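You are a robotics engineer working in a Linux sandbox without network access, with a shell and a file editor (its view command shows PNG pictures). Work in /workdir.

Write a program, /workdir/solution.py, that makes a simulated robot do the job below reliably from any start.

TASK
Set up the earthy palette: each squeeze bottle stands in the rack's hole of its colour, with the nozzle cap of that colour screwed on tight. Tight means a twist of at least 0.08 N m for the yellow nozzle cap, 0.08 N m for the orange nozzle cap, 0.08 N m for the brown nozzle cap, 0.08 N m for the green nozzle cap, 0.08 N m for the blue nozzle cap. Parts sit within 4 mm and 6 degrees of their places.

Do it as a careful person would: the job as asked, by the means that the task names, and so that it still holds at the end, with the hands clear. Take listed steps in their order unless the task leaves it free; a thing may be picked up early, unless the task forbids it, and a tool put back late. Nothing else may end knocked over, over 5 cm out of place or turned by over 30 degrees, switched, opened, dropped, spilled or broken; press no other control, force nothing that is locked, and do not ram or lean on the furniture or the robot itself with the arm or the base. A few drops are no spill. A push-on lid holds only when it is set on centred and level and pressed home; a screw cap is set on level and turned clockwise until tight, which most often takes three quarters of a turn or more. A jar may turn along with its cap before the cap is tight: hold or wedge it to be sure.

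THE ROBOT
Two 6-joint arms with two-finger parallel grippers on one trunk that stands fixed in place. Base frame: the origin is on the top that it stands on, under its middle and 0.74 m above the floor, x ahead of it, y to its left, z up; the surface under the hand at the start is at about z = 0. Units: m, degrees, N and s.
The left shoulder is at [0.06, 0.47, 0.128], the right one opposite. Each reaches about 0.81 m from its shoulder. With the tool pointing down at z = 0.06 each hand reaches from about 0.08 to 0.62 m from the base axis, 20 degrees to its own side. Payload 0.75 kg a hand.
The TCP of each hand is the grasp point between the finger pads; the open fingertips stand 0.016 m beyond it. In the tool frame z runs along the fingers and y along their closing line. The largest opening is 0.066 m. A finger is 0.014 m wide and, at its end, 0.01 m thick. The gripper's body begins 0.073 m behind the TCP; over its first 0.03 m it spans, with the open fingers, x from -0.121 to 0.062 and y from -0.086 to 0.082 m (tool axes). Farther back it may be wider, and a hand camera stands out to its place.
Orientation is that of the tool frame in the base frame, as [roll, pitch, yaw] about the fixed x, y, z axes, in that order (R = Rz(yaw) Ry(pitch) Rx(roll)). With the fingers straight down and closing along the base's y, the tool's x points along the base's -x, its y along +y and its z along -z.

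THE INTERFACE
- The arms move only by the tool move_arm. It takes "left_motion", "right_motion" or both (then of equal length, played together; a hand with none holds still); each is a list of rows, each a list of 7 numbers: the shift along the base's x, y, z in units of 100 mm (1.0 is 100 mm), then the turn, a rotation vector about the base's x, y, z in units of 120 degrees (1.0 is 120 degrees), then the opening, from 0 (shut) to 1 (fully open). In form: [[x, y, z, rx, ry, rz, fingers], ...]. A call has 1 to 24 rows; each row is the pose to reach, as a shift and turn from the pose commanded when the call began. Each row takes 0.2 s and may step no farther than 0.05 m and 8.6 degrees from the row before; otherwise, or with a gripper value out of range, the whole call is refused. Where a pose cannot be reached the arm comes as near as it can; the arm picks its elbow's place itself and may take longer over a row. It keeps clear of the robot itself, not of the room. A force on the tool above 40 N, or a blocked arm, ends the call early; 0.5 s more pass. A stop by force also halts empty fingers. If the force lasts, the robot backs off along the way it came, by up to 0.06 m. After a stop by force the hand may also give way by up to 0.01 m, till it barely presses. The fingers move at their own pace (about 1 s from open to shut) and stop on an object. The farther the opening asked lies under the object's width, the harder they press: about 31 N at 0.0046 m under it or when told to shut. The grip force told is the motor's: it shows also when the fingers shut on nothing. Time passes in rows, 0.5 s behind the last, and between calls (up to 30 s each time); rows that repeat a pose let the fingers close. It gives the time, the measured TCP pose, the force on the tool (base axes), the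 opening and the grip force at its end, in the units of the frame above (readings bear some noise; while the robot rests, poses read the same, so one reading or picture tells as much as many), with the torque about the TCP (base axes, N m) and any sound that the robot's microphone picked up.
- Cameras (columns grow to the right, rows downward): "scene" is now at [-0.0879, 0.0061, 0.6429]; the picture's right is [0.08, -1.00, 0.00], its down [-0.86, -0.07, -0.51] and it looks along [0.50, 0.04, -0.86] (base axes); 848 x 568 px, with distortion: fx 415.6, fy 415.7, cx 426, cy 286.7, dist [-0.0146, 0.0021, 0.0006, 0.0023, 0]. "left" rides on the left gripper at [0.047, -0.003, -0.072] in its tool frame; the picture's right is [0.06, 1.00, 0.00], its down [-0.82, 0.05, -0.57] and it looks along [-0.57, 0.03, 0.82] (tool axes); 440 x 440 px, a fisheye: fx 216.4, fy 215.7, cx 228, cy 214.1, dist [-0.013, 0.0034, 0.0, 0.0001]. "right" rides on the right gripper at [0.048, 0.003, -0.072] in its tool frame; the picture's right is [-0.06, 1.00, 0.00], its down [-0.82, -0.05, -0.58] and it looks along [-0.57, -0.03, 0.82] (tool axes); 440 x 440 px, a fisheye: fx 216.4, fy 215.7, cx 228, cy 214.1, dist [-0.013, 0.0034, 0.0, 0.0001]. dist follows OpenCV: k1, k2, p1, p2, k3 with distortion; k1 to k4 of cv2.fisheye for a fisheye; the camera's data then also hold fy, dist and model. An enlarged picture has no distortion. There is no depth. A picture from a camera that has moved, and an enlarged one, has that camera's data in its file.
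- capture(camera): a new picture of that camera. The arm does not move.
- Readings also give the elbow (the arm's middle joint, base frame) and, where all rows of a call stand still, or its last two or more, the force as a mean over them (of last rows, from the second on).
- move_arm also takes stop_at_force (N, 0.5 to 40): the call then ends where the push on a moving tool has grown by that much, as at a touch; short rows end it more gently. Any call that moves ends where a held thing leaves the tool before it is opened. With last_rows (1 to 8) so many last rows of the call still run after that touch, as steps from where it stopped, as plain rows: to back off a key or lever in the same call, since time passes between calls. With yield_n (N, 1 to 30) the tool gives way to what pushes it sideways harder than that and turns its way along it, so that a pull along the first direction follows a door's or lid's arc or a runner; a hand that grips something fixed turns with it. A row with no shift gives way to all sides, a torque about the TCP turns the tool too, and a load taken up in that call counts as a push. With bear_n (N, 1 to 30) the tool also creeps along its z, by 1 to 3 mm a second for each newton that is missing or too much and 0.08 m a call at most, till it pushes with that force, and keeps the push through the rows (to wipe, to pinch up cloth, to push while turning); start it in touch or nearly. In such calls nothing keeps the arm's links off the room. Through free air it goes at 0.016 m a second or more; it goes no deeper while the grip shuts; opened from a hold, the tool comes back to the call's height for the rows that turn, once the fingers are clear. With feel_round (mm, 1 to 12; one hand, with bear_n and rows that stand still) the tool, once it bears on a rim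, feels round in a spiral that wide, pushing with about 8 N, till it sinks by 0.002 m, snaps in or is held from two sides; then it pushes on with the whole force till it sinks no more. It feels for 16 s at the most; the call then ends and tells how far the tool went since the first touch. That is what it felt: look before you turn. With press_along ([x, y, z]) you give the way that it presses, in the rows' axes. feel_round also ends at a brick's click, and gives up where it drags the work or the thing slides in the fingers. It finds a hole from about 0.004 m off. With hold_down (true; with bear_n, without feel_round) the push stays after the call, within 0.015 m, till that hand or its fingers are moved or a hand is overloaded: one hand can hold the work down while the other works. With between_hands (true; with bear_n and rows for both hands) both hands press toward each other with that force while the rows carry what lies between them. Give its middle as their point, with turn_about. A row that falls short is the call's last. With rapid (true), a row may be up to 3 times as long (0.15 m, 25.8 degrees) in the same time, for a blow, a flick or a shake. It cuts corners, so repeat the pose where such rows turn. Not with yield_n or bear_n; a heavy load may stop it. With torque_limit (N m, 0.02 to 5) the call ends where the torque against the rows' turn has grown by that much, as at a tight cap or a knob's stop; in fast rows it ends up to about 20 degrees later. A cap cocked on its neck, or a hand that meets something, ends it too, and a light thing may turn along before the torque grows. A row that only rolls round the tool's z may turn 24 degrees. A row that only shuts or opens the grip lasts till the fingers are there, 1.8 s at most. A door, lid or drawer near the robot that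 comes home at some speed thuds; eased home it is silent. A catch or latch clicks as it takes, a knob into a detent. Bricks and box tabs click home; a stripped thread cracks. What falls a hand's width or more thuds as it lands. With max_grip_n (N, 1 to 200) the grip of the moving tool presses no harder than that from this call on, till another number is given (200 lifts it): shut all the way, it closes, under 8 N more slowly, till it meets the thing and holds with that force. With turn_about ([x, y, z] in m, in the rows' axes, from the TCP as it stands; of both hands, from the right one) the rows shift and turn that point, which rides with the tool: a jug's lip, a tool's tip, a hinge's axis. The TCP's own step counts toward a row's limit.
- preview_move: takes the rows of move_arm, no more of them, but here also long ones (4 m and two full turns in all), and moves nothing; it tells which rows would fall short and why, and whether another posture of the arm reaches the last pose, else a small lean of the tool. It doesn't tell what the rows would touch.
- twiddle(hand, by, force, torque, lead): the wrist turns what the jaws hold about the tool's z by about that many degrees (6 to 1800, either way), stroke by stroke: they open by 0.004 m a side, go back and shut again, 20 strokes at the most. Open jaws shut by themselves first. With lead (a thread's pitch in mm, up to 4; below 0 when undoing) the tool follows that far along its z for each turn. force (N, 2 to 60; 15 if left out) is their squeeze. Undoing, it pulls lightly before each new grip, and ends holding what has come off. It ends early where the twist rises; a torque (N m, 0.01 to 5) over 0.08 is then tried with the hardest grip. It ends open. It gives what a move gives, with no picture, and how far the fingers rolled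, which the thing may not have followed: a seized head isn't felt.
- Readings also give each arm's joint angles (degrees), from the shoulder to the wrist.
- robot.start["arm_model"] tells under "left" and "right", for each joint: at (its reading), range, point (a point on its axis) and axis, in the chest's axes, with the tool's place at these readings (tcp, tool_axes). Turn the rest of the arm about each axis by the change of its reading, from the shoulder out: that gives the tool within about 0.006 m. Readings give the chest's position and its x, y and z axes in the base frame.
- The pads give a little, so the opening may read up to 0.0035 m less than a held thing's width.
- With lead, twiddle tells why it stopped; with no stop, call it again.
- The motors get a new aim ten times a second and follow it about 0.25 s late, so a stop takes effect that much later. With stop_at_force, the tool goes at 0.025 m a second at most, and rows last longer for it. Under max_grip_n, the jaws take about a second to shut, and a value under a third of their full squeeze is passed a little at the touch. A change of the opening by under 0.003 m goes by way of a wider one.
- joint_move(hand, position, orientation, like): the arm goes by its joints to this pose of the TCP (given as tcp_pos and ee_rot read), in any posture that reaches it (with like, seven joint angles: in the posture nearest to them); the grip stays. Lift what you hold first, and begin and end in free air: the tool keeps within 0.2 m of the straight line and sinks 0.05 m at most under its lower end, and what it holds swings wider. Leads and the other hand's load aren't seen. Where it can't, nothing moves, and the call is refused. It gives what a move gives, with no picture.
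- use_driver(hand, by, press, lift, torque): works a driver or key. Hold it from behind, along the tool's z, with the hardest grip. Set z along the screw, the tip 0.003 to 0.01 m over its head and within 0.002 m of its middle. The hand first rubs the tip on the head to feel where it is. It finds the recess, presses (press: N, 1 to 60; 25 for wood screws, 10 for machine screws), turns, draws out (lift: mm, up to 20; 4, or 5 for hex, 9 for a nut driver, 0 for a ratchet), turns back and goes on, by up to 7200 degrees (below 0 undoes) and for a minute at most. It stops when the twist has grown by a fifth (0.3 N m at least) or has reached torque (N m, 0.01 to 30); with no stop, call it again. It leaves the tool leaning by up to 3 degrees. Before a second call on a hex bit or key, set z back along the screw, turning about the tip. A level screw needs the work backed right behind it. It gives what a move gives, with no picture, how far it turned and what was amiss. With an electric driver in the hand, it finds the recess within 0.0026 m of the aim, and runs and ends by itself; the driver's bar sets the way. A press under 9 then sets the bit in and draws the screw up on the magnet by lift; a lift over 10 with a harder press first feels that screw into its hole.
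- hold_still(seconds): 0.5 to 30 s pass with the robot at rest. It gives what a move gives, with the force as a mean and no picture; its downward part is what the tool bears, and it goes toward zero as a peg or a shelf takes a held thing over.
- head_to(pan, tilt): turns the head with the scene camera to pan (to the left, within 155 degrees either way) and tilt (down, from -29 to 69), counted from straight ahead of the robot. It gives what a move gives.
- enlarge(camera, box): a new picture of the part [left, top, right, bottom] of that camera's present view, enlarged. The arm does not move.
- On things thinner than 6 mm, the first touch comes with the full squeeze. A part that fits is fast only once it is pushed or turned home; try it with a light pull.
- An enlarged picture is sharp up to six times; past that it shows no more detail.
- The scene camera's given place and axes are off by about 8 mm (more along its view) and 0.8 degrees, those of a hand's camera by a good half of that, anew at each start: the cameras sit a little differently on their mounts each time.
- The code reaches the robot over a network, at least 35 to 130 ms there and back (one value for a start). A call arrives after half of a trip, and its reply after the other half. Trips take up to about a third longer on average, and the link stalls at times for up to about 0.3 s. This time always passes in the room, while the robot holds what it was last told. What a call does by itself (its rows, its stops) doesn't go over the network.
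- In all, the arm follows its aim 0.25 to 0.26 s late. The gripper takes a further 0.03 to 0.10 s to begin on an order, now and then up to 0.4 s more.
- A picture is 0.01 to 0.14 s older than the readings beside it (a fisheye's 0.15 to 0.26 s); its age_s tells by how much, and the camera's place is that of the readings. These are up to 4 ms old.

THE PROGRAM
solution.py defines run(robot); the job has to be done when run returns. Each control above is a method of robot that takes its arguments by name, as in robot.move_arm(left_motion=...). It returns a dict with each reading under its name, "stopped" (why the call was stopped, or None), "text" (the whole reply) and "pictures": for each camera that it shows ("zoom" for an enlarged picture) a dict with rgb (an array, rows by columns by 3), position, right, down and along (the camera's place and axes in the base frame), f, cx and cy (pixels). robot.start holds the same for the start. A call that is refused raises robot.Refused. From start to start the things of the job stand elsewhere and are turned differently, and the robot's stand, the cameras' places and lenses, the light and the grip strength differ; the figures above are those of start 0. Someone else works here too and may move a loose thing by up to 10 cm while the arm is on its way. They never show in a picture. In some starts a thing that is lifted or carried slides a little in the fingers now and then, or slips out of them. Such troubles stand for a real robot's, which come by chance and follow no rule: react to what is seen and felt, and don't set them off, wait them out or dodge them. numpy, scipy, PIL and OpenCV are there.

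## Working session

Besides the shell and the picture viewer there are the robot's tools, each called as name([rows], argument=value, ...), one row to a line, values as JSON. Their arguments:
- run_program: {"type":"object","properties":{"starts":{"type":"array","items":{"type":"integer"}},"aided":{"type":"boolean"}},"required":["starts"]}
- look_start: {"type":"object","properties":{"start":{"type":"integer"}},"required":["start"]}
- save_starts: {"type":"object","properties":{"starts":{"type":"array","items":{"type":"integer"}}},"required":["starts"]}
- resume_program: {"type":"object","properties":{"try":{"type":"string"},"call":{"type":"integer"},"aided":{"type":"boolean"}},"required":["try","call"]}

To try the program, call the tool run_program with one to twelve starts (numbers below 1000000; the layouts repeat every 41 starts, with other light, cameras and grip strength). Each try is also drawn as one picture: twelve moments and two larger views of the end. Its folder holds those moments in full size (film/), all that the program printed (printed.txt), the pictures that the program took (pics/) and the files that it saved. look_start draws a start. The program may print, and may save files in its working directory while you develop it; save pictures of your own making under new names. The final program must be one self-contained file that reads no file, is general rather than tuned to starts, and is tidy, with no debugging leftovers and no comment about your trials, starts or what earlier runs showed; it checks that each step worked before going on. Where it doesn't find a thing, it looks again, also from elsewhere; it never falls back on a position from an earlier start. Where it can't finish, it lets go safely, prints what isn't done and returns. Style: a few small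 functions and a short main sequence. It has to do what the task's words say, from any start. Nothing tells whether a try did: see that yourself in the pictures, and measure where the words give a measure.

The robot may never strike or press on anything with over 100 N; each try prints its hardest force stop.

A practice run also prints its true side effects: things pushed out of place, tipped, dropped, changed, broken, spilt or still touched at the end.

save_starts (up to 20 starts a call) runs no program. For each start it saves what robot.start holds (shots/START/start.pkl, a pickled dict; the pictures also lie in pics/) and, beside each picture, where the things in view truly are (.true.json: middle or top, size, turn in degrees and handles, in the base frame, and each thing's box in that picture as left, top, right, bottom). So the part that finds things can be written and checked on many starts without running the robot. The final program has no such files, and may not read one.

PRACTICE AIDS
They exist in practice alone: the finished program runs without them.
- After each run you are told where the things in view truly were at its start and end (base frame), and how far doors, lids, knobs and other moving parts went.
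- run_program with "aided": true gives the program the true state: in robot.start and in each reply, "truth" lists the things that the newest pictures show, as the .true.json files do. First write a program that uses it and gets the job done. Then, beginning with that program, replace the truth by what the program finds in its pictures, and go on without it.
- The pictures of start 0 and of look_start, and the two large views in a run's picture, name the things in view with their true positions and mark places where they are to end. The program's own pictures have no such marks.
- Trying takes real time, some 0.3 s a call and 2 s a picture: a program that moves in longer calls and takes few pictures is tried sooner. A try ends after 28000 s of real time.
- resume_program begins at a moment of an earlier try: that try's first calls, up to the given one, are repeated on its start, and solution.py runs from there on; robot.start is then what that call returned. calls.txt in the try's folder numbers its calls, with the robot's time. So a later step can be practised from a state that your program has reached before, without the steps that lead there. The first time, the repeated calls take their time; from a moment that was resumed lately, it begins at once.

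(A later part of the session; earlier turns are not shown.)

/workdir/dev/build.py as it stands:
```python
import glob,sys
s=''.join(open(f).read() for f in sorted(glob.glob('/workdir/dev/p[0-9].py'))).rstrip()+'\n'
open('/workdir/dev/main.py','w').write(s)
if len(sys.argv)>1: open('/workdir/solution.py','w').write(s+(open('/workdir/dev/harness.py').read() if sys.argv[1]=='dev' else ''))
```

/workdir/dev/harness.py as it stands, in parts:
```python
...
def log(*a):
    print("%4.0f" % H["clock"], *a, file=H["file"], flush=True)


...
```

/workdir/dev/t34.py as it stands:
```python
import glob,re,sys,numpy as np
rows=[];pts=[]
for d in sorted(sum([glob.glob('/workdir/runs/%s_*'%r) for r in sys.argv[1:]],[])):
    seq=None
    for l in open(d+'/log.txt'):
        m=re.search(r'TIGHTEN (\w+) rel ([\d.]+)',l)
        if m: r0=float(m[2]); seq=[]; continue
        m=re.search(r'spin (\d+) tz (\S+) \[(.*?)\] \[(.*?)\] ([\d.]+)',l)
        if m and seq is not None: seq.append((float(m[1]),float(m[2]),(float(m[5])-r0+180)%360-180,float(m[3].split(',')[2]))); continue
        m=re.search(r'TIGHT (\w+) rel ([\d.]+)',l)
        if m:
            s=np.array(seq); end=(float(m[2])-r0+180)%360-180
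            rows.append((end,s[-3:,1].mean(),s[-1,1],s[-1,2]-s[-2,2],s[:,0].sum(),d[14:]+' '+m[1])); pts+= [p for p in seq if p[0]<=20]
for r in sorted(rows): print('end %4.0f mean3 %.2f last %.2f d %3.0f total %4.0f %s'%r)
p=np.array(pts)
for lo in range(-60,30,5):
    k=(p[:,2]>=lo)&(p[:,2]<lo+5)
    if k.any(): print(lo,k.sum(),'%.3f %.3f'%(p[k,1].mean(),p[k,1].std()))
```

```bash
cd /workdir/runs; sed -n 78,86p 037_start0/log.txt | cut -c1-140; for f in 03*/trace.txt; do grep -B3 "left the tool" $f | cut -c1-60,130-175 | sed "s|^|${f%/*} |"; done
```

```text
 530 MOVE brC left cost 4.0 home lean 0 tilts [0. 0.] real 856
 534   locate brC NONE v047
 534   locate brC [ 8.4 28.6  1.9] tilt 0/0 v048
 534 SETBACK the brown cap is no longer there
 534 RECOVER
 543   locate brC [ 1.1  1.3 -0.2] tilt 0/0 v049
 543 MOVE grC right cost 4.4 home lean 0 tilts [0. 0.] real 878
 549   locate grC [3.3 1.8 3.1] tilt 0/0 v050
 560    hold [0.6 2.2 1.2] tilt 1/1 pinch [1.  0.9 8.7] [ -0.7   0.5 -57.3] True v051
032_start1 80 191.4 l 2 [389.   14.  138.9] q [56.4 37.4 51.7 -6.4 81.6
032_start1 81 192.9 l 5 [389.2  16.6  77.6] q [56.1 38.1 62.2 -6.  70.4
032_start1 82 194.6 l 1 [388.9  17.3  75.1] q [56.  38.1 62.6 -6.1 70. 
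032_start1 83 197.1 l 6 [389.9  17.5 140.8] q [56.  37.3 51.5 -6.  82.4 (left hand): the held thing left the tool; th
032_start4 75 168.2 l 2 [164.8 370.7 121.2] q [ 39.6 -23.8 136.8   2.8 
032_start4 76 169.8 l 5 [165.5 371.6  62.7] q [ 39.4 -16.7 143.9   2.8 
032_start4 77 171.4 l 1 [165.1 372.1  62. ] q [ 39.4 -16.7 144.1   2.8 
032_start4 78 173.8 l 6 [165.4 372.1 132.5] q [ 39.3 -25.1 135.3   2.6  row 6 (left hand): the held thing left the to
032_start4 --
032_start4 108 224.3 r 2 [141.2 112.7 132.1] q [82.8 35.8 57.3 -2.2 68.
032_start4 109 226.1 r 6 [141.  114.2  76.5] q [82.8 37.8 64.5 -2.5 58.
032_start4 110 227.7 r 1 [141.4 113.9  73.2] q [82.9 37.8 65.1 -2.8 57.
032_start4 111 230.2 r 6 [140.3 113.2 138.1] q [82.9 36.  55.8 -2.3 69.6 (right hand): the held thing left the tool; 
036_start6 184 401.6 l 5 [201.6  65.5  42.2] q [ 81.5  31.3  85.7 -24. 
036_start6 185 402.4 l 1 [201.5  65.5  40.3] q [ 81.5  31.3  86.  -24. 
036_start6 186 404.1 l 1 [201.   66.7  39.9] q [ 81.5  31.4  86.1 -23.9
036_start6 187 406.3 l 6 [201.2  67.6 109.1] q [ 81.5  26.4  80.4 -23.7d in row 6 (left hand): the held thing left th
037_start3 128 283.1 l 2 [284.5 447.6  25.7] q [-16.2  -0.4 139.5  29.6
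037_start3 129 284.8 l 1 [284.5 447.7  26.1] q [-16.2  -0.5 139.6  29.5
037_start3 130 286.6 l 5 [284.4 451.1  95. ] q [-16.1 -11.4 133.9  25. 
037_start3 131 287.7 l 18 [296.5 446.1  97.1] q [-14.8  -9.  131.3  25.d in row 3 (left hand): the held thing left th
037_start3 --
037_start3 143 307.6 l 5 [281.  476.1  27.9] q [-30.5   3.9 139.3  36.3
037_start3 144 308.6 l 2 [280.  474.7  26. ] q [-30.4   4.5 139.3  36.4
037_start3 145 310.2 l 1 [279.4 473.7  25.8] q [-30.3   4.8 139.3  36.3
037_start3 146 312.9 l 6 [279.2 477.5  93.3] q [-30.4  -6.9 134.6  32.3d in row 6 (left hand): the held thing left th
```

```bash
cd /workdir/dev; OMP_NUM_THREADS=1 timeout 550 python t6.py 0 18 21 24 27 28 29 2>&1 | cut -c1-260; python build.py dev
```

```text
0 37s far 0.512 13 brB_>L:9 yeC>:5 orC>:5  
18 40s far 0.514 12 blB:11 orB_>L:10 yeC>:6  
21 44s far 0.546 13 blB_:6r orB:8 brC>:12 grC>:5 blC>:5 brC:10  
24 66s far 0.546 16 brB_>:11r blB>:4 grC:8 yeC>:5 orC>:5 brC_>L:18 brC_>:14 brC:10  
27 22s far 0.511 11 yeC>:5  
28 39s far 0.491 14 yeB>:4 brC>:5 grC>:5 blC>:5  
29 42s far 0.532 13 grB_>L:9 brC:10 grC>:5 blC>:5  
```

run_program(starts=[18,21,24,27,28,29,99,41,44,57], aided=true)

```text
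start 18: the program ran to its end; ended at 898 s after 469 calls; force stops 0; side effects: none; picture: runs/038_start18/film.png
truly, at the start (base frame, m): paint bottle rack middle [0.268, -0.07, 0.031], turned -101.0 degrees; yellow squeeze bottle middle [0.307, 0.332, 0.065], turned -142.0 degrees; orange squeeze bottle middle [0.057, 0.084, 0.02], turned -102.0 degrees; brown squeeze bottle middle [0.419, 0.434, 0.02], turned 171.0 degrees; green squeeze bottle middle [0.164, 0.304, 0.065], turned 119.0 degrees; blue squeeze bottle middle [0.366, 0.185, 0.065], turned -163.0 degrees; yellow nozzle cap middle [0.374, 0.024, 0.037], turned 72.0 degrees; orange nozzle cap middle [0.276, -0.353, 0.037], turned -76.0 degrees; brown nozzle cap middle [0.306, -0.303, 0.037], turned 125.0 degrees; green nozzle cap middle [0.156, 0.002, 0.037], turned -116.0 degrees; blue nozzle cap middle [0.43, -0.138, 0.037], turned -36.0 degrees; bottle work board middle [0.3, -0.025, 0.007], turned -92.0 degrees; palette leaflet middle [0.586, -0.118, 0.133], turned -90.0 degrees
truly, at the end (base frame, m): paint bottle rack middle [0.268, -0.07, 0.031], turned -101.0 degrees; yellow squeeze bottle middle [0.298, 0.055, 0.073], turned 128.0 degrees; orange squeeze bottle middle [0.288, -0.01, 0.073], turned 102.0 degrees; brown squeeze bottle middle [0.276, -0.071, 0.073], turned 43.0 degrees; green squeeze bottle middle [0.264, -0.134, 0.073], turned 117.0 degrees; blue squeeze bottle middle [0.251, -0.197, 0.073], turned -104.0 degrees; yellow nozzle cap middle [0.298, 0.055, 0.133], turned 36.0 degrees; orange nozzle cap middle [0.288, -0.01, 0.133], turned -84.0 degrees; brown nozzle cap middle [0.276, -0.071, 0.133], turned 87.0 degrees; green nozzle cap middle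 [0.264, -0.134, 0.133], turned 64.0 degrees; blue nozzle cap middle [0.251, -0.197, 0.133], turned -50.0 degrees; palette leaflet middle [0.586, -0.118, 0.133], turned -90.0 degrees
Setback: the green cap is no longer there
Setback: the yellow cap is no longer there
Done.

start 21: the program ran to its end; ended at 933 s after 537 calls; force stops 0; side effects: none; picture: runs/038_start21/film.png
truly, at the start (base frame, m): paint bottle rack middle [0.354, 0.006, 0.031], turned 93.0 degrees; yellow squeeze bottle middle [0.383, 0.247, 0.065], turned 119.0 degrees; orange squeeze bottle middle [0.331, 0.327, 0.065], turned -70.0 degrees; brown squeeze bottle middle [0.211, 0.161, 0.065], turned 113.0 degrees; green squeeze bottle middle [0.128, 0.215, 0.051], turned -22.0 degrees; blue squeeze bottle middle [0.067, 0.145, 0.02], turned 89.0 degrees; yellow nozzle cap middle [0.242, 0.064, 0.037], turned 144.0 degrees; orange nozzle cap middle [0.121, -0.218, 0.023], turned 103.0 degrees; brown nozzle cap middle [0.173, -0.303, 0.037], turned 175.0 degrees; green nozzle cap middle [0.419, -0.304, 0.037], turned -178.0 degrees; blue nozzle cap middle [0.223, -0.367, 0.037], turned 105.0 degrees; bottle work board middle [0.309, -0.002, 0.007], turned -90.0 degrees; palette leaflet middle [0.588, -0.023, 0.133], turned -90.0 degrees
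truly, at the end (base frame, m): paint bottle rack middle [0.354, 0.007, 0.031], turned 93.0 degrees; yellow squeeze bottle middle [0.352, -0.121, 0.073], turned 18.0 degrees; orange squeeze bottle middle [0.35, -0.057, 0.073], turned -103.0 degrees; brown squeeze bottle middle [0.346, 0.007, 0.073], turned 121.0 degrees; green squeeze bottle middle [0.344, 0.071, 0.073], turned -44.0 degrees; blue squeeze bottle middle [0.34, 0.135, 0.073], turned 161.0 degrees; yellow nozzle cap middle [0.352, -0.121, 0.133], turned 14.0 degrees; orange nozzle cap middle [0.35, -0.057, 0.133], turned 85.0 degrees; brown nozzle cap middle [0.346, 0.007, 0.133], turned 65.0 degrees; green nozzle cap middle [0.344, 0.071, 0.133], turned -168.0 degrees; blue nozzle cap middle [0.34, 0.135, 0.133], turned 111.0 degrees
Setback: the left arm was stopped: stopped in row 6 (left hand): the held thing left the tool; the commanded pose is now the measured one
Done.

start 24: the program ran to its end; ended at 1109 s after 623 calls; force stops 1, the hardest at 40 N; side effects: none; picture: runs/038_start24/film.png
truly, at the start (base frame, m): paint bottle rack middle [0.339, 0.005, 0.031], turned -90.0 degrees; yellow squeeze bottle middle [0.424, 0.074, 0.065], turned -89.0 degrees; orange squeeze bottle middle [0.555, 0.298, 0.051], turned -150.0 degrees; brown squeeze bottle middle [0.397, 0.46, 0.02], turned 1.0 degrees; green squeeze bottle middle [0.238, 0.107, 0.065], turned 176.0 degrees; blue squeeze bottle middle [0.343, 0.456, 0.051], turned 121.0 degrees; yellow nozzle cap middle [0.348, -0.36, 0.037], turned -79.0 degrees; orange nozzle cap middle [0.467, -0.317, 0.037], turned 92.0 degrees; brown nozzle cap middle [0.145, -0.188, 0.011], turned -105.0 degrees;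 green nozzle cap middle [0.484, -0.095, 0.037], turned 49.0 degrees; blue nozzle cap middle [0.352, -0.275, 0.037], turned 94.0 degrees; bottle work board middle [0.346, 0.005, 0.007], turned -90.0 degrees; palette leaflet middle [0.634, 0.033, 0.133], turned -89.0 degrees
truly, at the end (base frame, m): paint bottle rack middle [0.339, 0.004, 0.031], turned -90.0 degrees; yellow squeeze bottle middle [0.345, 0.131, 0.073], turned 117.0 degrees; orange squeeze bottle middle [0.345, 0.068, 0.073], turned -175.0 degrees; brown squeeze bottle middle [0.346, 0.004, 0.073], turned 40.0 degrees; green squeeze bottle middle [0.346, -0.061, 0.073], turned -79.0 degrees; blue squeeze bottle middle [0.348, -0.125, 0.073], turned -94.0 degrees; yellow nozzle cap middle [0.345, 0.131, 0.133], turned -153.0 degrees; orange nozzle cap middle [0.345, 0.068, 0.133], turned 178.0 degrees; brown nozzle cap middle [0.346, 0.004, 0.133], turned 131.0 degrees; green nozzle cap middle [0.346, -0.061, 0.133], turned 129.0 degrees; blue nozzle cap middle [0.348, -0.125, 0.133], turned 16.0 degrees
Setback: the orange cap is no longer there
Setback: the right arm was stopped: stopped in row 3 (right hand): the force on the tool passed its limit at 40 N (the readings are from after the stop); the commanded pose is now the measured one
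Done.

start 27: the program ran to its end; ended at 832 s after 471 calls; force stops 0; side effects: none; picture: runs/038_start27/film.png
truly, at the start (base frame, m): paint bottle rack middle [0.298, -0.085, 0.031], turned -89.0 degrees; yellow squeeze bottle middle [0.221, 0.273, 0.065], turned -172.0 degrees; orange squeeze bottle middle [0.303, 0.223, 0.065], turned -90.0 degrees; brown squeeze bottle middle [0.383, -0.011, 0.065], turned -55.0 degrees; green squeeze bottle middle [0.216, -0.047, 0.065], turned -105.0 degrees; blue squeeze bottle middle [0.428, -0.076, 0.065], turned 90.0 degrees; yellow nozzle cap middle [0.452, -0.378, 0.037], turned 99.0 degrees; orange nozzle cap middle [0.33, -0.441, 0.037], turned 124.0 degrees; brown nozzle cap middle [0.394, -0.274, 0.037], turned -117.0 degrees; green nozzle cap middle [0.352, -0.33, 0.037], turned -104.0 degrees; blue nozzle cap middle [0.225, -0.241, 0.037], turned -114.0 degrees; orange tray middle [0.404, 0.797, 0.015], turned -90.0 degrees; folded yellow t-shirt middle [0.159, 0.739, 0.031], turned -89.0 degrees; bottle work board middle [0.305, -0.085, 0.007], turned -89.0 degrees; folded yellow t-shirt middle [0.15, 0.742, 0.01], turned -91.0 degrees
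truly, at the end (base frame, m): paint bottle rack middle [0.297, -0.084, 0.031], turned -89.0 degrees; yellow squeeze bottle middle [0.301, 0.044, 0.073], turned 133.0 degrees; orange squeeze bottle middle [0.303, -0.021, 0.073], turned -96.0 degrees; brown squeeze bottle middle [0.303, -0.084, 0.073], turned -81.0 degrees; green squeeze bottle middle [0.304, -0.149, 0.073], turned -158.0 degrees; blue squeeze bottle middle [0.305, -0.213, 0.073], turned 85.0 degrees; yellow nozzle cap middle [0.301, 0.044, 0.133], turned 146.0 degrees; orange nozzle cap middle [0.303, -0.021, 0.133], turned 130.0 degrees; brown nozzle cap middle [0.303, -0.084, 0.133], turned -109.0 degrees; green nozzle cap middle [0.304, -0.149, 0.133], turned -110.0 degrees; blue nozzle cap middle [0.305, -0.213, 0.133], turned 85.0 degrees; bottle work board middle [0.305, -0.085, 0.007], turned -89.0 degrees
Done.

start 28: the program ran to its end; ended at 1023 s after 586 calls; force stops 0; side effects: none; picture: runs/038_start28/film.png
truly, at the start (base frame, m): paint bottle rack middle [0.279, -0.027, 0.031], turned 87.0 degrees; yellow squeeze bottle middle [0.348, 0.403, 0.051], turned 85.0 degrees; orange squeeze bottle middle [0.115, 0.199, 0.051], turned 63.0 degrees; brown squeeze bottle middle [0.203, 0.184, 0.065], turned 11.0 degrees; green squeeze bottle middle [0.467, 0.462, 0.02], turned -175.0 degrees; blue squeeze bottle middle [0.428, 0.087, 0.065], turned -2.0 degrees; yellow nozzle cap middle [0.447, -0.3, 0.037], turned 140.0 degrees; orange nozzle cap middle [0.374, -0.157, 0.037], turned 16.0 degrees; brown nozzle cap middle [0.198, -0.152, 0.037], turned 137.0 degrees; green nozzle cap middle [0.429, -0.101, 0.037], turned -25.0 degrees; blue nozzle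 cap middle [0.234, -0.397, 0.023], turned 19.0 degrees; bottle work board middle [0.309, -0.002, 0.007], turned -90.0 degrees; palette leaflet middle [0.587, -0.044, 0.133], turned -91.0 degrees
truly, at the end (base frame, m): paint bottle rack middle [0.279, -0.028, 0.031], turned 87.0 degrees; yellow squeeze bottle middle [0.266, -0.156, 0.073], turned -102.0 degrees; orange squeeze bottle middle [0.268, -0.092, 0.073], turned 49.0 degrees; brown squeeze bottle middle [0.273, -0.028, 0.073], turned -4.0 degrees; green squeeze bottle middle [0.274, 0.037, 0.073], turned 93.0 degrees; blue squeeze bottle middle [0.277, 0.101, 0.073], turned -140.0 degrees; yellow nozzle cap middle [0.266, -0.156, 0.133], turned 91.0 degrees; orange nozzle cap middle [0.268, -0.092, 0.133], turned 26.0 degrees; brown nozzle cap middle [0.273, -0.028, 0.133], turned -108.0 degrees; green nozzle cap middle [0.274, 0.037, 0.133], turned -52.0 degrees; blue nozzle cap middle [0.277, 0.101, 0.133], turned -92.0 degrees
Setback: the blue cap is no longer there
Done.

start 29: the program ran to its end; ended at 1067 s after 638 calls; force stops 0; side effects: none; picture: runs/038_start29/film.png
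truly, at the start (base frame, m): paint bottle rack middle [0.335, 0.01, 0.031], turned 83.0 degrees; yellow squeeze bottle middle [0.346, 0.358, 0.065], turned -88.0 degrees; orange squeeze bottle middle [0.478, 0.172, 0.065], turned -78.0 degrees; brown squeeze bottle middle [0.197, 0.167, 0.065], turned -73.0 degrees; green squeeze bottle middle [0.572, 0.448, 0.02], turned 92.0 degrees; blue squeeze bottle middle [0.327, 0.46, 0.051], turned -143.0 degrees; yellow nozzle cap middle [0.431, -0.129, 0.037], turned 55.0 degrees; orange nozzle cap middle [0.216, -0.131, 0.037], turned -112.0 degrees; brown nozzle cap middle [0.365, -0.314, 0.037], turned 88.0 degrees; green nozzle cap middle [0.467, -0.329, 0.037], turned -89.0 degrees; blue nozzle cap middle [0.494, -0.156, 0.037], turned 80.0 degrees; bottle work board middle [0.352, 0.02, 0.007], turned -89.0 degrees; palette leaflet middle [0.635, 0.022, 0.133], turned -89.0 degrees
truly, at the end (base frame, m): paint bottle rack middle [0.335, 0.009, 0.031], turned 83.0 degrees; yellow squeeze bottle middle [0.313, -0.119, 0.073], turned -108.0 degrees; orange squeeze bottle middle [0.321, -0.055, 0.073], turned -157.0 degrees; brown squeeze bottle middle [0.329, 0.01, 0.073], turned -70.0 degrees; green squeeze bottle middle [0.337, 0.074, 0.073], turned 42.0 degrees; blue squeeze bottle middle [0.343, 0.138, 0.073], turned 110.0 degrees; yellow nozzle cap middle [0.313, -0.119, 0.133], turned 51.0 degrees; orange nozzle cap middle [0.321, -0.055, 0.133], turned 132.0 degrees; brown nozzle cap middle [0.329, 0.01, 0.133], turned 61.0 degrees; green nozzle cap middle [0.337, 0.074, 0.133], turned -91.0 degrees; blue nozzle cap middle [0.343, 0.138, 0.133], turned 116.0 degrees
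Setback: something is in the way of the left hand
Setback: the brown cap is no longer there
Done.

start 99: the program ran to its end; ended at 1163 s after 626 calls; force stops 1, the hardest at 45 N; side effects: none; picture: runs/038_start99/film.png
truly, at the start (base frame, m): paint bottle rack middle [0.302, -0.002, 0.031], turned -90.0 degrees; yellow squeeze bottle middle [0.178, 0.297, 0.065], turned 43.0 degrees; orange squeeze bottle middle [0.114, 0.16, 0.051], turned 42.0 degrees; brown squeeze bottle middle [0.434, 0.392, 0.051], turned 166.0 degrees; green squeeze bottle middle [0.198, 0.443, 0.02], turned -22.0 degrees; blue squeeze bottle middle [0.414, -0.019, 0.065], turned -99.0 degrees; yellow nozzle cap middle [0.188, -0.185, 0.037], turned 74.0 degrees; orange nozzle cap middle [0.375, -0.091, 0.037], turned 114.0 degrees; brown nozzle cap middle [0.105, -0.063, 0.011], turned 102.0 degrees; green nozzle cap middle [0.515, -0.353, 0.011], turned -69.0 degrees; blue nozzle cap middle [0.414, -0.336, 0.037], turned 102.0 degrees; bottle work board middle [0.309, -0.002, 0.007], turned -90.0 degrees; palette leaflet middle [0.582, 0.006, 0.133], turned -90.0 degrees
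truly, at the end (base frame, m): paint bottle rack middle [0.301, -0.003, 0.031], turned -90.0 degrees; yellow squeeze bottle middle [0.308, 0.125, 0.073], turned 30.0 degrees; orange squeeze bottle middle [0.307, 0.062, 0.073], turned 55.0 degrees; brown squeeze bottle middle [0.309, -0.003, 0.073], turned 144.0 degrees; green squeeze bottle middle [0.309, -0.068, 0.073], turned -101.0 degrees; blue squeeze bottle middle [0.308, -0.132, 0.073], turned -106.0 degrees; yellow nozzle cap middle [0.308, 0.125, 0.133], turned -178.0 degrees; orange nozzle cap middle [0.307, 0.062, 0.133], turned 37.0 degrees; brown nozzle cap middle [0.309, -0.003, 0.133], turned 3.0 degrees; green nozzle cap middle [0.309, -0.068, 0.133], turned -15.0 degrees; blue nozzle cap middle [0.308, -0.132, 0.133], turned 95.0 degrees
Setback: the left arm was stopped: stopped in row 2 (left hand): the force on the tool passed its limit at 45 N (the readings are from after the stop); the commanded pose is now the measured one
Done.

start 41: the program ran to its end; ended at 836 s after 467 calls; force stops 0; side effects: none; picture: runs/038_start41/film.png
truly, at the start (base frame, m): paint bottle rack middle [0.291, 0.047, 0.031], turned -89.0 degrees; yellow squeeze bottle middle [0.273, 0.299, 0.065], turned -119.0 degrees; orange squeeze bottle middle [0.393, 0.288, 0.065], turned 68.0 degrees; brown squeeze bottle middle [0.517, 0.376, 0.02], turned 90.0 degrees; green squeeze bottle middle [0.206, 0.216, 0.065], turned 15.0 degrees; blue squeeze bottle middle [0.368, 0.18, 0.065], turned 107.0 degrees; yellow nozzle cap middle [0.149, -0.286, 0.037], turned -125.0 degrees; orange nozzle cap middle [0.399, -0.082, 0.037], turned -39.0 degrees; brown nozzle cap middle [0.386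, 0.096, 0.037], turned -14.0 degrees; green nozzle cap middle [0.346, -0.32, 0.037], turned -178.0 degrees; blue nozzle cap middle [0.431, -0.312, 0.037], turned -121.0 degrees; bottle work board middle [0.298, 0.047, 0.007], turned -89.0 degrees; palette leaflet middle [0.573, 0.029, 0.133], turned -89.0 degrees
truly, at the end (base frame, m): paint bottle rack middle [0.29, 0.046, 0.031], turned -90.0 degrees; yellow squeeze bottle middle [0.297, 0.175, 0.073], turned 112.0 degrees; orange squeeze bottle middle [0.297, 0.111, 0.073], turned 6.0 degrees; brown squeeze bottle middle [0.296, 0.046, 0.073], turned 47.0 degrees; green squeeze bottle middle [0.298, -0.018, 0.073], turned 20.0 degrees; blue squeeze bottle middle [0.299, -0.082, 0.073], turned 115.0 degrees; yellow nozzle cap middle [0.297, 0.175, 0.133], turned -65.0 degrees; orange nozzle cap middle [0.297, 0.111, 0.133], turned 26.0 degrees; brown nozzle cap middle [0.296, 0.046, 0.133], turned -141.0 degrees; green nozzle cap middle [0.298, -0.018, 0.133], turned -174.0 degrees; blue nozzle cap middle [0.299, -0.082, 0.133], turned -149.0 degrees
Done.

start 44: the program ran to its end; ended at 1007 s after 591 calls; force stops 0; side effects: none; picture: runs/038_start44/film.png
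truly, at the start (base frame, m): paint bottle rack middle [0.318, 0.028, 0.031], turned 134.0 degrees; yellow squeeze bottle middle [0.59, 0.295, 0.02], turned -90.0 degrees; orange squeeze bottle middle [0.291, 0.443, 0.02], turned -3.0 degrees; brown squeeze bottle middle [0.349, 0.297, 0.065], turned -41.0 degrees; green squeeze bottle middle [0.485, 0.446, 0.02], turned -18.0 degrees; blue squeeze bottle middle [0.416, 0.241, 0.065], turned 61.0 degrees; yellow nozzle cap middle [0.322, -0.289, 0.037], turned -104.0 degrees; orange nozzle cap middle [0.305, -0.354, 0.037], turned -36.0 degrees; brown nozzle cap middle [0.552, -0.355, 0.014], turned 88.0 degrees; green nozzle cap middle [0.377, -0.211, 0.037], turned -153.0 degrees; blue nozzle cap middle [0.21, -0.242, 0.037], turned 136.0 degrees; bottle work board middle [0.352, -0.014, 0.007], turned -91.0 degrees; palette leaflet middle [0.627, -0.052, 0.133], turned -90.0 degrees
truly, at the end (base frame, m): paint bottle rack middle [0.318, 0.029, 0.031], turned 134.0 degrees; yellow squeeze bottle middle [0.401, -0.068, 0.073], turned 59.0 degrees; orange squeeze bottle middle [0.356, -0.021, 0.073], turned -96.0 degrees; brown squeeze bottle middle [0.313, 0.025, 0.073], turned -88.0 degrees; green squeeze bottle middle [0.268, 0.071, 0.073], turned 75.0 degrees; blue squeeze bottle middle [0.222, 0.116, 0.073], turned 20.0 degrees; yellow nozzle cap middle [0.401, -0.068, 0.133], turned -107.0 degrees; orange nozzle cap middle [0.356, -0.021, 0.133], turned -14.0 degrees; brown nozzle cap middle [0.313, 0.025, 0.133], turned 160.0 degrees; green nozzle cap middle [0.268, 0.071, 0.133], turned -118.0 degrees; blue nozzle cap middle [0.222, 0.116, 0.133], turned 174.0 degrees; folded yellow t-shirt middle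 [0.209, 0.739, 0.031], turned -89.0 degrees; folded yellow t-shirt middle [0.201, 0.742, 0.01], turned -91.0 degrees
Setback: the left arm was stopped: stopped in row 3 (left hand): the held thing left the tool; the commanded pose is now the measured one
Setback: the blue cap is no longer there
Done.

start 57: the program ran to its end; ended at 931 s after 539 calls; force stops 0; side effects: none; picture: runs/038_start57/film.png
truly, at the start (base frame, m): paint bottle rack middle [0.179, 0.047, 0.031], turned 78.0 degrees; yellow squeeze bottle middle [0.434, 0.185, 0.065], turned 164.0 degrees; orange squeeze bottle middle [0.528, 0.335, 0.02], turned -90.0 degrees; brown squeeze bottle middle [0.397, -0.056, 0.065], turned 49.0 degrees; green squeeze bottle middle [0.225, 0.298, 0.065], turned -164.0 degrees; blue squeeze bottle middle [0.318, 0.489, 0.02], turned -1.0 degrees; yellow nozzle cap middle [0.397, -0.337, 0.037], turned -52.0 degrees; orange nozzle cap middle [0.459, -0.275, 0.037], turned -57.0 degrees; brown nozzle cap middle [0.344, -0.362, 0.023], turned 137.0 degrees; green nozzle cap middle [0.238, -0.409, 0.023], turned -163.0 degrees; blue nozzle cap middle [0.135, -0.258, 0.023], turned 59.0 degrees; bottle work board middle [0.305, 0.031, 0.007], turned -89.0 degrees; palette leaflet middle [0.58, -0.021, 0.133], turned -90.0 degrees
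truly, at the end (base frame, m): paint bottle rack middle [0.179, 0.046, 0.031], turned 78.0 degrees; yellow squeeze bottle middle [0.147, -0.078, 0.073], turned -56.0 degrees; orange squeeze bottle middle [0.159, -0.014, 0.073], turned 56.0 degrees; brown squeeze bottle middle [0.172, 0.048, 0.073], turned 56.0 degrees; green squeeze bottle middle [0.184, 0.111, 0.073], turned 120.0 degrees; blue squeeze bottle middle [0.199, 0.173, 0.073], turned 33.0 degrees; yellow nozzle cap middle [0.147, -0.078, 0.133], turned 170.0 degrees; orange nozzle cap middle [0.159, -0.014, 0.133], turned -96.0 degrees; brown nozzle cap middle [0.172, 0.048, 0.133], turned 0.0 degrees; green nozzle cap middle [0.184, 0.111, 0.133], turned 66.0 degrees; blue nozzle cap middle [0.199, 0.173, 0.133], turned 79.0 degrees
Setback: the orange cap is no longer there
Done.
```

```bash
cd /workdir/runs; for s in 24 99 29; do echo == $s; grep -B4 -A5 "SETBACK.*\(force\|in the way\)" 038_start$s/log.txt | cut -c1-150; done; grep -B5 -A3 "passed its" 038_start24/trace.txt 038_start99/trace.txt | cut -c12-180
```

```text
== 24
 830 TIGHTEN grC rel 152.0
 839    in place grC 0.70 v063
 852     spin 320 tz -0.01 [3.3, 5.7, 16.9] [0.347, -0.06, 0.136] 111.0
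 868     spin 320 tz 0.03 [-0.8, 1.1, 15.1] [0.347, -0.061, 0.133] 70.0
 880 SETBACK the right arm was stopped: stopped in row 3 (right hand): the force on the tool passed its limit at 40 N (the readings are from after the
 881 RECOVER
 894 TIGHTEN grC rel 70.0
 904    in place grC 0.69 v064
 917     spin 320 tz 0.16 [0.2, 1.1, 13.7] [0.348, -0.062, 0.133] 146.0
 931     spin 320 tz 0.13 [-0.6, 1.1, 15.2] [0.348, -0.062, 0.133] 147.0
== 99
 272    sink True [-0.5 -0.1  0.3] 
 279 MOVE grB left cost 9.7 [ 100. -150.    0.] lean 0 tilts [41.2 50. ] real 458
 288   locate grB [ 2.3  1.2 -0.9] tilt 90/90 v033
 288    admitted [ 7.7 11.1  1.3  6.8 16.7  0. ] 0.05
 299 SETBACK the left arm was stopped: stopped in row 2 (left hand): the force on the tool passed its limit at 45 N (the readings are from after the s
 299 RECOVER
 307 MOVE grB left cost 10.3 [190.   0.  14.] lean 0 tilts [51. 40.] real 505
 319   locate grB [2.8 0.1 0.4] tilt 90/90 v034
 319    admitted [ 5.2 10.  -0.3  4.5 11.1  0. ] 0.05
 341    hold [-2.2  0.9 -4.9] tilt 3/1 pinch [-8.1  3.  19.2] [ 38.2   0.4 -42.7] True v035
== 29
 372    hold [ 3.4 -0.9 -0.6] tilt 0/3 pinch [-3.9  1.6 14.1] [ -6.3  -0.6 -56.9] True v045
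 372    sink False [ 0.2 -1.5 23.2] 
 382    hold [ 3.  -0.8 -0.7] tilt 0/3 pinch [-2.7  1.4 12.6] [ -6.8  -0.5 -56.9] True v046
 382    sink False [ 0.2 -0.6 24. ] 
 389 SETBACK something is in the way of the left hand
 389 RECOVER
 396 MOVE orB left cost 3.6 [160. -45.   0.] lean 0 tilts [-1. 10.] real 684
 408    hold [ 1.5 -0.3  1.1] tilt 1/2 pinch [-0.7  1.3 16.9] [ -9.4  -0.4 -56.5] True v047
 423 MOVE orB right cost 2.3 home lean 0 tilts [0. 0.] real 719
 432   locate orB [-0.3 -2.3  0.8] tilt 0/0 v048
/trace.txt-494 875.0 r 2 [352.7 -63.4 129. ] q [  55.7   31.4   63.4   -3.7   86.7 -159.7] F [-6.0, -9.0, -1.8] T [0.23, -0.01, 0.0] w 42.4 
/trace.txt-495 875.9 r 1 [352.8 -63.4 129. ] q [  55.7   31.4   63.4   -3.7   86.7 -159.7] F [-5.8, -8.8, -1.0] T [0.21, -0.05, 0.01] w 42.4 
/trace.txt-496 876.7 r 1 [353.2 -64.  128.9] q [  55.6   31.4   63.4   -3.7   86.7 -159.6] F [-7.2, -9.8, -1.4] T [0.12, 0.06, 0.01] w 42.4 
/trace.txt-497 877.5 r 1 [354.  -64.4 128.4] q [  55.5   31.5   63.4   -3.6   86.7 -159.8] F [-7.4, -10.5, -1.4] T [0.22, -0.32, 0.0] w 42.4 
/trace.txt-498 878.7 r 1 [353.3 -64.4 127.7] q [  55.5   31.6   63.3   -3.5   86.9 -159.8] F [-8.5, -11.9, -0.7] T [0.16, -0.06, 0.01] w 27.1 
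/trace.txt:499 880.4 r 3 [351.6 -63.7 126.5] q [  55.7   31.5   63.6   -3.4   86.6 -159.8] F [2.1, 0.9, 1.7] T [0.14, 0.13, 0.01] w 27.1 stopped in row 3 (right hand): t
/trace.txt-500 881.4 r 2 [352.4 -63.9 129.9] q [  55.6   31.5   63.    -3.4   87.3 -159.9] F [-9.8, -12.1, -6.6] T [0.19, -0.17, 0.05] w 27.1 
/trace.txt-501 882.4 r 1 [353.7 -64.1 130.7] q [  55.5   31.5   62.8   -3.4   87.4 -159.8] F [-7.9, -10.8, -5.6] T [0.24, -0.19, 0.08] w 42.3 
/trace.txt-502 884.2 r 6 [354.4 -63.5 211. ] q [  55.5   32.4   45.8   -3.6  102.5 -159.8] F [-13.8, -19.5, -10.8] T [0.19, -0.24, 0.0] w 42.3 

/trace.txt-138 278.7 l 15 [373.5 422.6 270. ] q [ 8.9 -7.3 90.3 -0.4 97.5  2.9] F [14.6, -3.6, 6.1] T [0.06, 0.05, 0.04] w 63.9 
/trace.txt-140 288.5 l 16 [220.1 448.6  93.9] q [-19.4  -7.9 136.7  21.6  86.9  47.5] F [10.4, 3.0, -2.0] T [-0.01, 0.19, -0.19] w 50.1 
/trace.txt-169 295.2 l 8 [236.3 450.9  77.3] q [-13.5   7.1 128.1  17.5  92.4  61.9] F [-11.5, -2.2, 1.2] T [0.1, -0.34, 0.09] w 50.1 
/trace.txt-170 296.8 l 5 [212.8 459.8  32. ] q [-16.9  11.5 134.5  15.9  82.1  55.1] F [15.2, 3.8, 26.8] T [-0.38, -0.37, 0.07] w 48.3 
/trace.txt-171 297.8 l 2 [212.8 459.8  31.7] q [-16.9  11.5 134.6  15.9  82.   54.9] F [17.4, 6.9, 34.1] T [-0.51, -0.58, 0.01] w 48.1 
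/trace.txt:172 298.9 l 2 [212.1 460.2  32.8] q [-17.   11.3 134.7  15.8  82.1  54.9] F [-2.0, 3.6, 4.6] T [0.1, -0.53, 0.28] w 50.0 stopped in row 2 (left hand): the for
/trace.txt-173 300.7 l 6 [242.8 449.   88.8] q [-12.8   5.4 126.5  17.8  94.   63. ] F [-0.6, 2.1, -9.8] T [0.23, -0.32, -0.03] w 50.9 
/trace.txt-174 305.0 l 18 [380.5 424.8 261.1] q [ 8.4 -5.8 90.4 -0.7 96.5  4.1] F [2.3, 1.4, -8.5] T [-0.16, -0.3, 0.02] w 50.9 
/trace.txt-178 319.2 l 21 [215.9 444.8  94.3] q [ -23.7   -1.5  136.4   25.4   91.7 -137.6] F [1.0, -0.4, 6.8] T [-0.03, 0.22, -0.14] w 50.9 
```

```bash
cd /workdir/runs; grep -B3 -A3 "no longer" 038_start*/log.txt | grep "locate" | cut -c5-100; cd ../dev; python t34.py 038 | awk '/^end/{print $2,$4}' | sort -n | head -8 | xargs; grep -c "sink False" ../runs/038*/log.txt | cut -d: -f2 | xargs; grep "admitted" ../runs/038*/log.txt | cut -c12-120
```

```text
start18/log.txt- 554   locate grC NONE v042
start18/log.txt- 554   locate grC [-1.   0.8  2.9] tilt 0/0 v043
start18/log.txt- 575   locate grC [ 1.2 -0.1  1.4] tilt 0/0 v044
start18/log.txt- 764   locate yeC NONE v051
start18/log.txt- 764   locate yeC NONE v052
start18/log.txt- 764   locate yeC NONE v053
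start18/log.txt- 774   locate yeC [ 1.2 -0.9  0.2] tilt 0/0 v054
start24/log.txt- 692   locate orC NONE v055
start24/log.txt- 692   locate orC [-5.1  6.9  1.2] tilt 0/0 v056
start24/log.txt- 703   locate orC [-1.2  0.1  1.3] tilt 0/0 v057
start28/log.txt- 922   locate blC NONE v064
start28/log.txt- 922   locate blC [ 0.8  1.5 -0.8] tilt 0/0 v065
start28/log.txt- 940   locate blC [0.3 1.7 0.2] tilt 0/0 v066
start29/log.txt- 723   locate brC NONE v061
start29/log.txt- 723   locate brC [20.4  0.4  0.8] tilt 0/0 v062
start29/log.txt- 731   locate brC [ 3.7 -0.   0.5] tilt 0/0 v063
start44/log.txt- 882   locate blC NONE v063
start44/log.txt- 882   locate blC [-7.6  3.4  4.6] tilt 0/0 v064
start44/log.txt- 901   locate blC [-6.2  2.2  4.1] tilt 0/0 v065
start57/log.txt- 486   locate orC NONE v040
start57/log.txt- 486   locate orC [ 20.8 -17.5   0. ] tilt 0/0 v041
start57/log.txt- 494   locate orC [-2.  -0.4  0.2] tilt 0/0 v042
-15 0.16 -8 0.14 -8 0.15 -8 0.17 -7 0.16 -7 0.17 -6 0.15 -6 0.16
0 0 6 3 8 13 0 7 1 0
_start24/log.txt: 966    admitted [ 4.6 -0.1  2.1 -0.  -0.   0. ] 0.052000000000000005
_start99/log.txt: 288    admitted [ 7.7 11.1  1.3  6.8 16.7  0. ] 0.05
_start99/log.txt: 319    admitted [ 5.2 10.  -0.3  4.5 11.1  0. ] 0.05
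```

```bash
cd /workdir/runs; awk '$1>300 && $1<392' 038_start29/log.txt | cut -c1-130; awk '$2>372 && $2<392' 038_start29/trace.txt | cut -c1-150; for s in 24 28 41; do echo == $s; grep -B2 -A0 "sink False" 038_start$s/log.txt | grep -v "^--" | grep -v hold | cut -c1-130; done
```

```text
 303    hold [-0.3  3.3 -0.5] tilt 0/3 pinch [ 1.7  0.6 11.6] [-12.6   0.5 -55.9] True v036
 303    sink False [ 0.4 -0.4 23.2] 
 309    hold [ 0.8  1.3 -0.1] tilt 3/3 pinch [-0.5  0.7 11.9] [ -9.9   0.2 -56.4] True v037
 309    sink False [ 0.3 -1.6 25.7] 
 314    hold [ 2.2  2.1 -0.2] tilt 2/1 pinch [-0.4  1.1 12.4] [-10.1   0.1 -56.4] True v038
 324    hold [ 0.8  3.1 -0.3] tilt 1/1 pinch [ 0.6  0.9 12.1] [-11.4   0.  -56.2] True v039
 324    sink False [-0.   0.6 25.6] 
 333    hold [ 1.   2.8 -0.3] tilt 1/2 pinch [ 0.6  0.8 11.6] [-11.4   0.5 -56.2] True v040
 333    sink False [ 1.6  1.2 22.2] 
 341    hold [-0.5  4.9  0.2] tilt 2/2 pinch [ 2.8  0.5 11.1] [-13.8   0.8 -55.6] True v041
 341    sink False [ 0.4  0.  25.2] 
 350    hold [ 3.2 -0.7 -0. ] tilt 8/4 pinch [-2.7  1.4 12.6] [ -6.7  -0.9 -56.9] True v042
 350    sink False [-1.3 -0.9 26.9] 
 354    hold [ 3.1 -0.2  0.1] tilt 5/2 pinch [-2.7  1.3 12.6] [ -7.3  -0.8 -56.8] True v043
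 363    hold [ 3.6 -1.2 -0.2] tilt 2/2 pinch [-3.4  1.3 13.1] [ -6.3  -0.5 -56.9] True v044
 363    sink False [ 1.5 -0.2 23.2] 
 372    hold [ 3.4 -0.9 -0.6] tilt 0/3 pinch [-3.9  1.6 14.1] [ -6.3  -0.6 -56.9] True v045
 372    sink False [ 0.2 -1.5 23.2] 
 382    hold [ 3.  -0.8 -0.7] tilt 0/3 pinch [-2.7  1.4 12.6] [ -6.8  -0.5 -56.9] True v046
 382    sink False [ 0.2 -0.6 24. ] 
 389 SETBACK something is in the way of the left hand
 389 RECOVER
223 372.3 l 3 [316.1 -56.2 119.3] q [63.1 45.5 40.5  2.8 85.3  1.5] F [13.2, -26.2, 7.8] T [0.46, -0.03, 0.04] w 38.5 
225 375.7 l 3 [315.2 -54.5 139.4] q [63.  46.3 35.2  3.  90.3  1.5] F [-14.3, 28.5, -9.5] T [-0.29, -0.26, -0.04] w 38.5 
226 376.9 l 3 [312.  -51.6 123.7] q [63.2 44.6 41.3  3.  86.3  1.9] F [17.1, -31.6, 4.8] T [0.27, 0.25, -0.03] w 38.5 
227 377.8 l 2 [312.  -52.5 129.5] q [63.2 44.4 40.6  3.  86.7  1.8] F [-2.2, 5.9, -9.8] T [-0.39, -0.05, 0.06] w 38.5 
228 378.8 l 2 [312.3 -53.3 131.4] q [63.3 44.4 40.3  2.9 86.8  1.5] F [-5.9, 12.1, -7.5] T [0.02, 0.16, 0.0] w 38.5 
229 379.8 l 2 [312.8 -53.4 131.5] q [63.2 44.4 40.3  3.  86.7  1.7] F [-6.2, 12.3, -4.0] T [-0.35, -0.09, 0.01] w 38.5 
230 380.7 l 2 [312.4 -52.9 121. ] q [63.2 44.5 42.1  3.  85.3  1.7] F [12.2, -24.5, 10.6] T [0.46, 0.3, -0.03] w 38.5 
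231 381.9 l 3 [312.6 -53.2 121. ] q [63.2 43.7 43.6  3.1 83.9  1.6] F [12.5, -25.6, 8.5] T [0.5, 0.17, -0.02] w 38.5 
233 385.2 l 3 [312.4 -51.7 138.6] q [63.1 44.7 38.3  3.  88.9  1.7] F [-14.2, 29.1, -9.9] T [-0.38, -0.05, -0.03] w 38.5 
234 386.1 l 2 [312.6 -56.5 124.6] q [63.4 45.3 39.9  3.  86.3  1.8] F [3.4, -5.3, 5.4] T [0.25, 0.26, -0.04] w 38.5 
235 387.1 l 2 [313.8 -57.  125.7] q [63.4 45.7 38.9  2.6 86.8  1.9] F [-14.6, 29.2, -8.3] T [-0.41, -0.04, -0.01] w 38.5 
236 388.2 l 2 [312.6 -56.3 121.5] q [63.5 45.8 39.6  2.6 86.5  1.9] F [7.7, -13.3, -2.1] T [0.01, -0.13, 0.01] w 38.5 
237 389.1 l 2 [313.  -58.3 132.8] q [63.5 45.6 37.8  2.7 87.5  1.9] F [-6.3, 12.2, -10.6] T [-0.28, -0.26, 0.01] w 38.5 
238 391.1 l 7 [314.2 -60.5 203. ] q [63.4 43.3 29.4  3.  92.   1.9] F [15.6, -31.7, 9.9] T [0.38, 0.08, 0.04] w 38.5 
== 24
 223    sink False [ 0.1 -0.4 26.9] 
 232    sink False [-1.2 -0.3 22.3] 
 239    sink False [-0.7 -0.4 22.4] 
 248    sink False [ 0.8  0.1 22.2] 
 261    sink False [-0.4  0.1 25.1] 
 270    sink False [ 0.9  0.1 21.9] 
== 28
 197    sink False [-0.5 -0.6 25.1] 
 204    sink False [-0.3  0.1 23.9] 
 211    sink False [ 0.  -0.3 24. ] 
 219    sink False [ 1.1 -2.1 26.5] 
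 234    sink False [ 0.7 -0.5 21.5] 
 242    sink False [ 1.2 -0.1 23. ] 
 251    sink False [ 1.   0.  24.9] 
 260    sink False [-0.2 -1.  21.8] 
== 41
```

```bash
cd /workdir/runs; for s in 038_start24 038_start28 038_start29 038_start44; do echo == $s; python - <<EOF
L=open('$s/log.txt').read().split('\n')
out=[]
for i,l in enumerate(L):
    if 'MOVE' in l: cur=[l]; 
    elif 'hold' in l or 'sink' in l or 'neck' in l:
        cur.append(l)
        if 'sink True' in l and sum('sink False' in c for c in cur)>1 or 'SETBACK' in L[i+1] and sum('sink False' in c for c in cur)>1:
            print('\n'.join(c[:120] for c in cur[:5]+cur[-2:]))
EOF
done; python - <<'EOF'
import glob,collections
st=collections.defaultdict(list)
for f in sorted(glob.glob('/workdir/runs/03[678]*/log.txt')):
    n=0
    for l in open(f):
        if 'MOVE' in l: w=l.split(); key=w[2][2]; n=0; arm=w[3]; cost=float(w[5])
        if 'sink False' in l: n+=1
        if 'sink True' in l: st[key].append(n)
for k,v in st.items(): print(k,sorted(collections.Counter(v).items()))
EOF
```

```text
== 038_start24
 196 MOVE grB left cost 3.1 home lean 0 tilts [20. 20.] real 336
 216    hold [ 0.2 -0.2 -1.5] tilt 0/0 pinch [-2.2  0.   9.9] [-19.    0.1 -54.1] True v029
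 223    hold [-0.1  1.1 -0.7] tilt 1/0 pinch [-0.1 -0.1  8.8] [-20.1   0.2 -53.7] True v030
 223    sink False [ 0.1 -0.4 26.9] 
 232    hold [ 0.1 -0.  -1. ] tilt 1/1 pinch [-1.2 -0.1  9.4] [-19.3   0.1 -54. ] True v031
 270    sink False [ 0.9  0.1 21.9] 
 282    sink True [-0.6  0.5 -1.2] 
== 038_start28
 170 MOVE brB left cost 2.4 home lean 0 tilts [10. 10.] real 313
 190    hold [-0.3  2.3  1.5] tilt 2/0 pinch [-1.3  0.7  6.6] [ -7.2  -0.6 -56.8] True v027
 197    hold [0.4 1.4 0.3] tilt 3/2 pinch [-0.6  1.3  7.3] [-10.   -0.5 -56.4] True v028
 197    sink False [-0.5 -0.6 25.1] 
 204    hold [-1.2  2.3  0.1] tilt 2/1 pinch [0.9 0.2 6.9] [-11.8   0.8 -56.1] True v029
 265    hold [ 0.2 -0.  -0.4] tilt 1/2 pinch [-1.1  1.   7.2] [-11.9   0.2 -56.1] True v037
 277    sink True [ 0.4 -0.6  0.4] 
== 038_start29
 200 MOVE yeB left cost 3.6 home lean 0 tilts [30. 30.] real 349
 222    hold [ 2.5  1.2 -0.2] tilt 1/1 pinch [0.5 0.9 8.3] [-28.4   0.3 -49.8] True v029
 231    hold [1.5 2.9 0.2] tilt 1/1 pinch [1.8 0.9 8.1] [-29.5   0.1 -49.1] True v030
 231    sink False [ 0.   0.2 25.6] 
 239    hold [1.7 1.6 0.4] tilt 2/2 pinch [0.8 1.3 8.3] [-28.3   0.3 -49.8] True v031
 239    sink False [-0.   0.1 26.1] 
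 249    sink True [0.5 0.4 3.1] 
 257 MOVE orB left cost 6.6 home lean 0 tilts [10. 10.] real 437
 274    hold [ 1.3  1.4 -0.3] tilt 1/1 pinch [-0.6  0.6 11.8] [-10.    0.2 -56.4] True v033
 285    hold [0.9 2.2 0.2] tilt 1/1 pinch [-0.1  0.5 11.9] [-10.7   0.3 -56.3] True v034
 285    sink False [ 0.1 -0.  21.4] 
 294    hold [-0.5  3.5 -0.3] tilt 2/1 pinch [ 1.6  0.5 11.8] [-12.6   0.5 -55.9] True v035
 382    hold [ 3.  -0.8 -0.7] tilt 0/3 pinch [-2.7  1.4 12.6] [ -6.8  -0.5 -56.9] True v046
 382    sink False [ 0.2 -0.6 24. ] 
== 038_start44
 355 MOVE yeB right cost 4.4 home lean 0 tilts [40. 50.] real 575
 382    hold [-1.6 -1.4  0.6] tilt 0/0 pinch [ 4.1 -1.3  9.9] [ 44.    0.2 -36.8] True v038
 390    hold [-0.9 -2.6  0.1] tilt 1/1 pinch [ 4.3 -2.2  8.9] [ 44.4   0.8 -36.2] True v039
 390    sink False [ 2.2  1.  23.3] 
 399    hold [-1.2 -3.   0.6] tilt 0/2 pinch [ 4.5 -2.1  8.7] [ 44.5   0.9 -36.1] True v040
 405    sink False [ 0.3  0.5 25.5] 
 413    sink True [ 1.3 -0.8  1.3] 
 420 MOVE yeC right cost 8.5 home lean 0 tilts [0. 0.] real 676
 437    hold [-1.9 -1.   0.5] tilt 2/2 pinch [-0.5  2.3 10.2] [ -1.   -0.1 -57.3] True v043
 437    neck [-2.8 -2.9 -0.1] tilt 0/0 off hole [-0.9  0.7 -0.1] rack [ 3.  -6.2  0.  -0.  -0.  -0.6]
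 444    hold [-1.7 -0.8  1.1] tilt 0/1 pinch [ 0.   1.8 10.1] [ -1.5   0.1 -57.3] True v044
 444    sink False [-0.  -0.2  9.1] true rel [-1. -3. 74.] tilts 1 0
 451    sink False [ 1.2 -0.4  9.1] true rel [ 1. -3. 74.] tilts 2 0
 460    sink True [1.1 0.3 1.2] true rel [-1.  0. 66.] tilts 1 1
 664 MOVE brC left cost 6.4 home lean 0 tilts [0. 0.] real 1014
 683    hold [ 1.1 -0.1  0.5] tilt 1/1 pinch [0.6 0.2 8.5] [ -0.2  -0.3 -57.3] True v054
 683    neck [ 1.1  0.2 -0.5] tilt 0/0 off hole [ 0.5 -0.4 -0.5] rack [ 5.3 -6.   0.  -0.  -0.  -0.6]
 688    hold [ 0.5  0.4 -0.2] tilt 0/0 pinch [ 0.3 -0.1  9.2] [ -0.2  -0.1 -57.3] True v055
 688    sink False [ 0.4 -0.4  7.9] true rel [ 1. -1. 73.] tilts 0 0
 693    sink False [ 0.6 -0.5  8.7] true rel [ 2.  0. 74.] tilts 1 0
 700    sink True [-0.3 -0.4  0.8] true rel [ 1.  0. 66.] tilts 0 0
B [(0, 136), (1, 2), (2, 3), (3, 2), (4, 1), (6, 1), (7, 1), (8, 2), (10, 1)]
C [(0, 135), (1, 4), (2, 4)]
```

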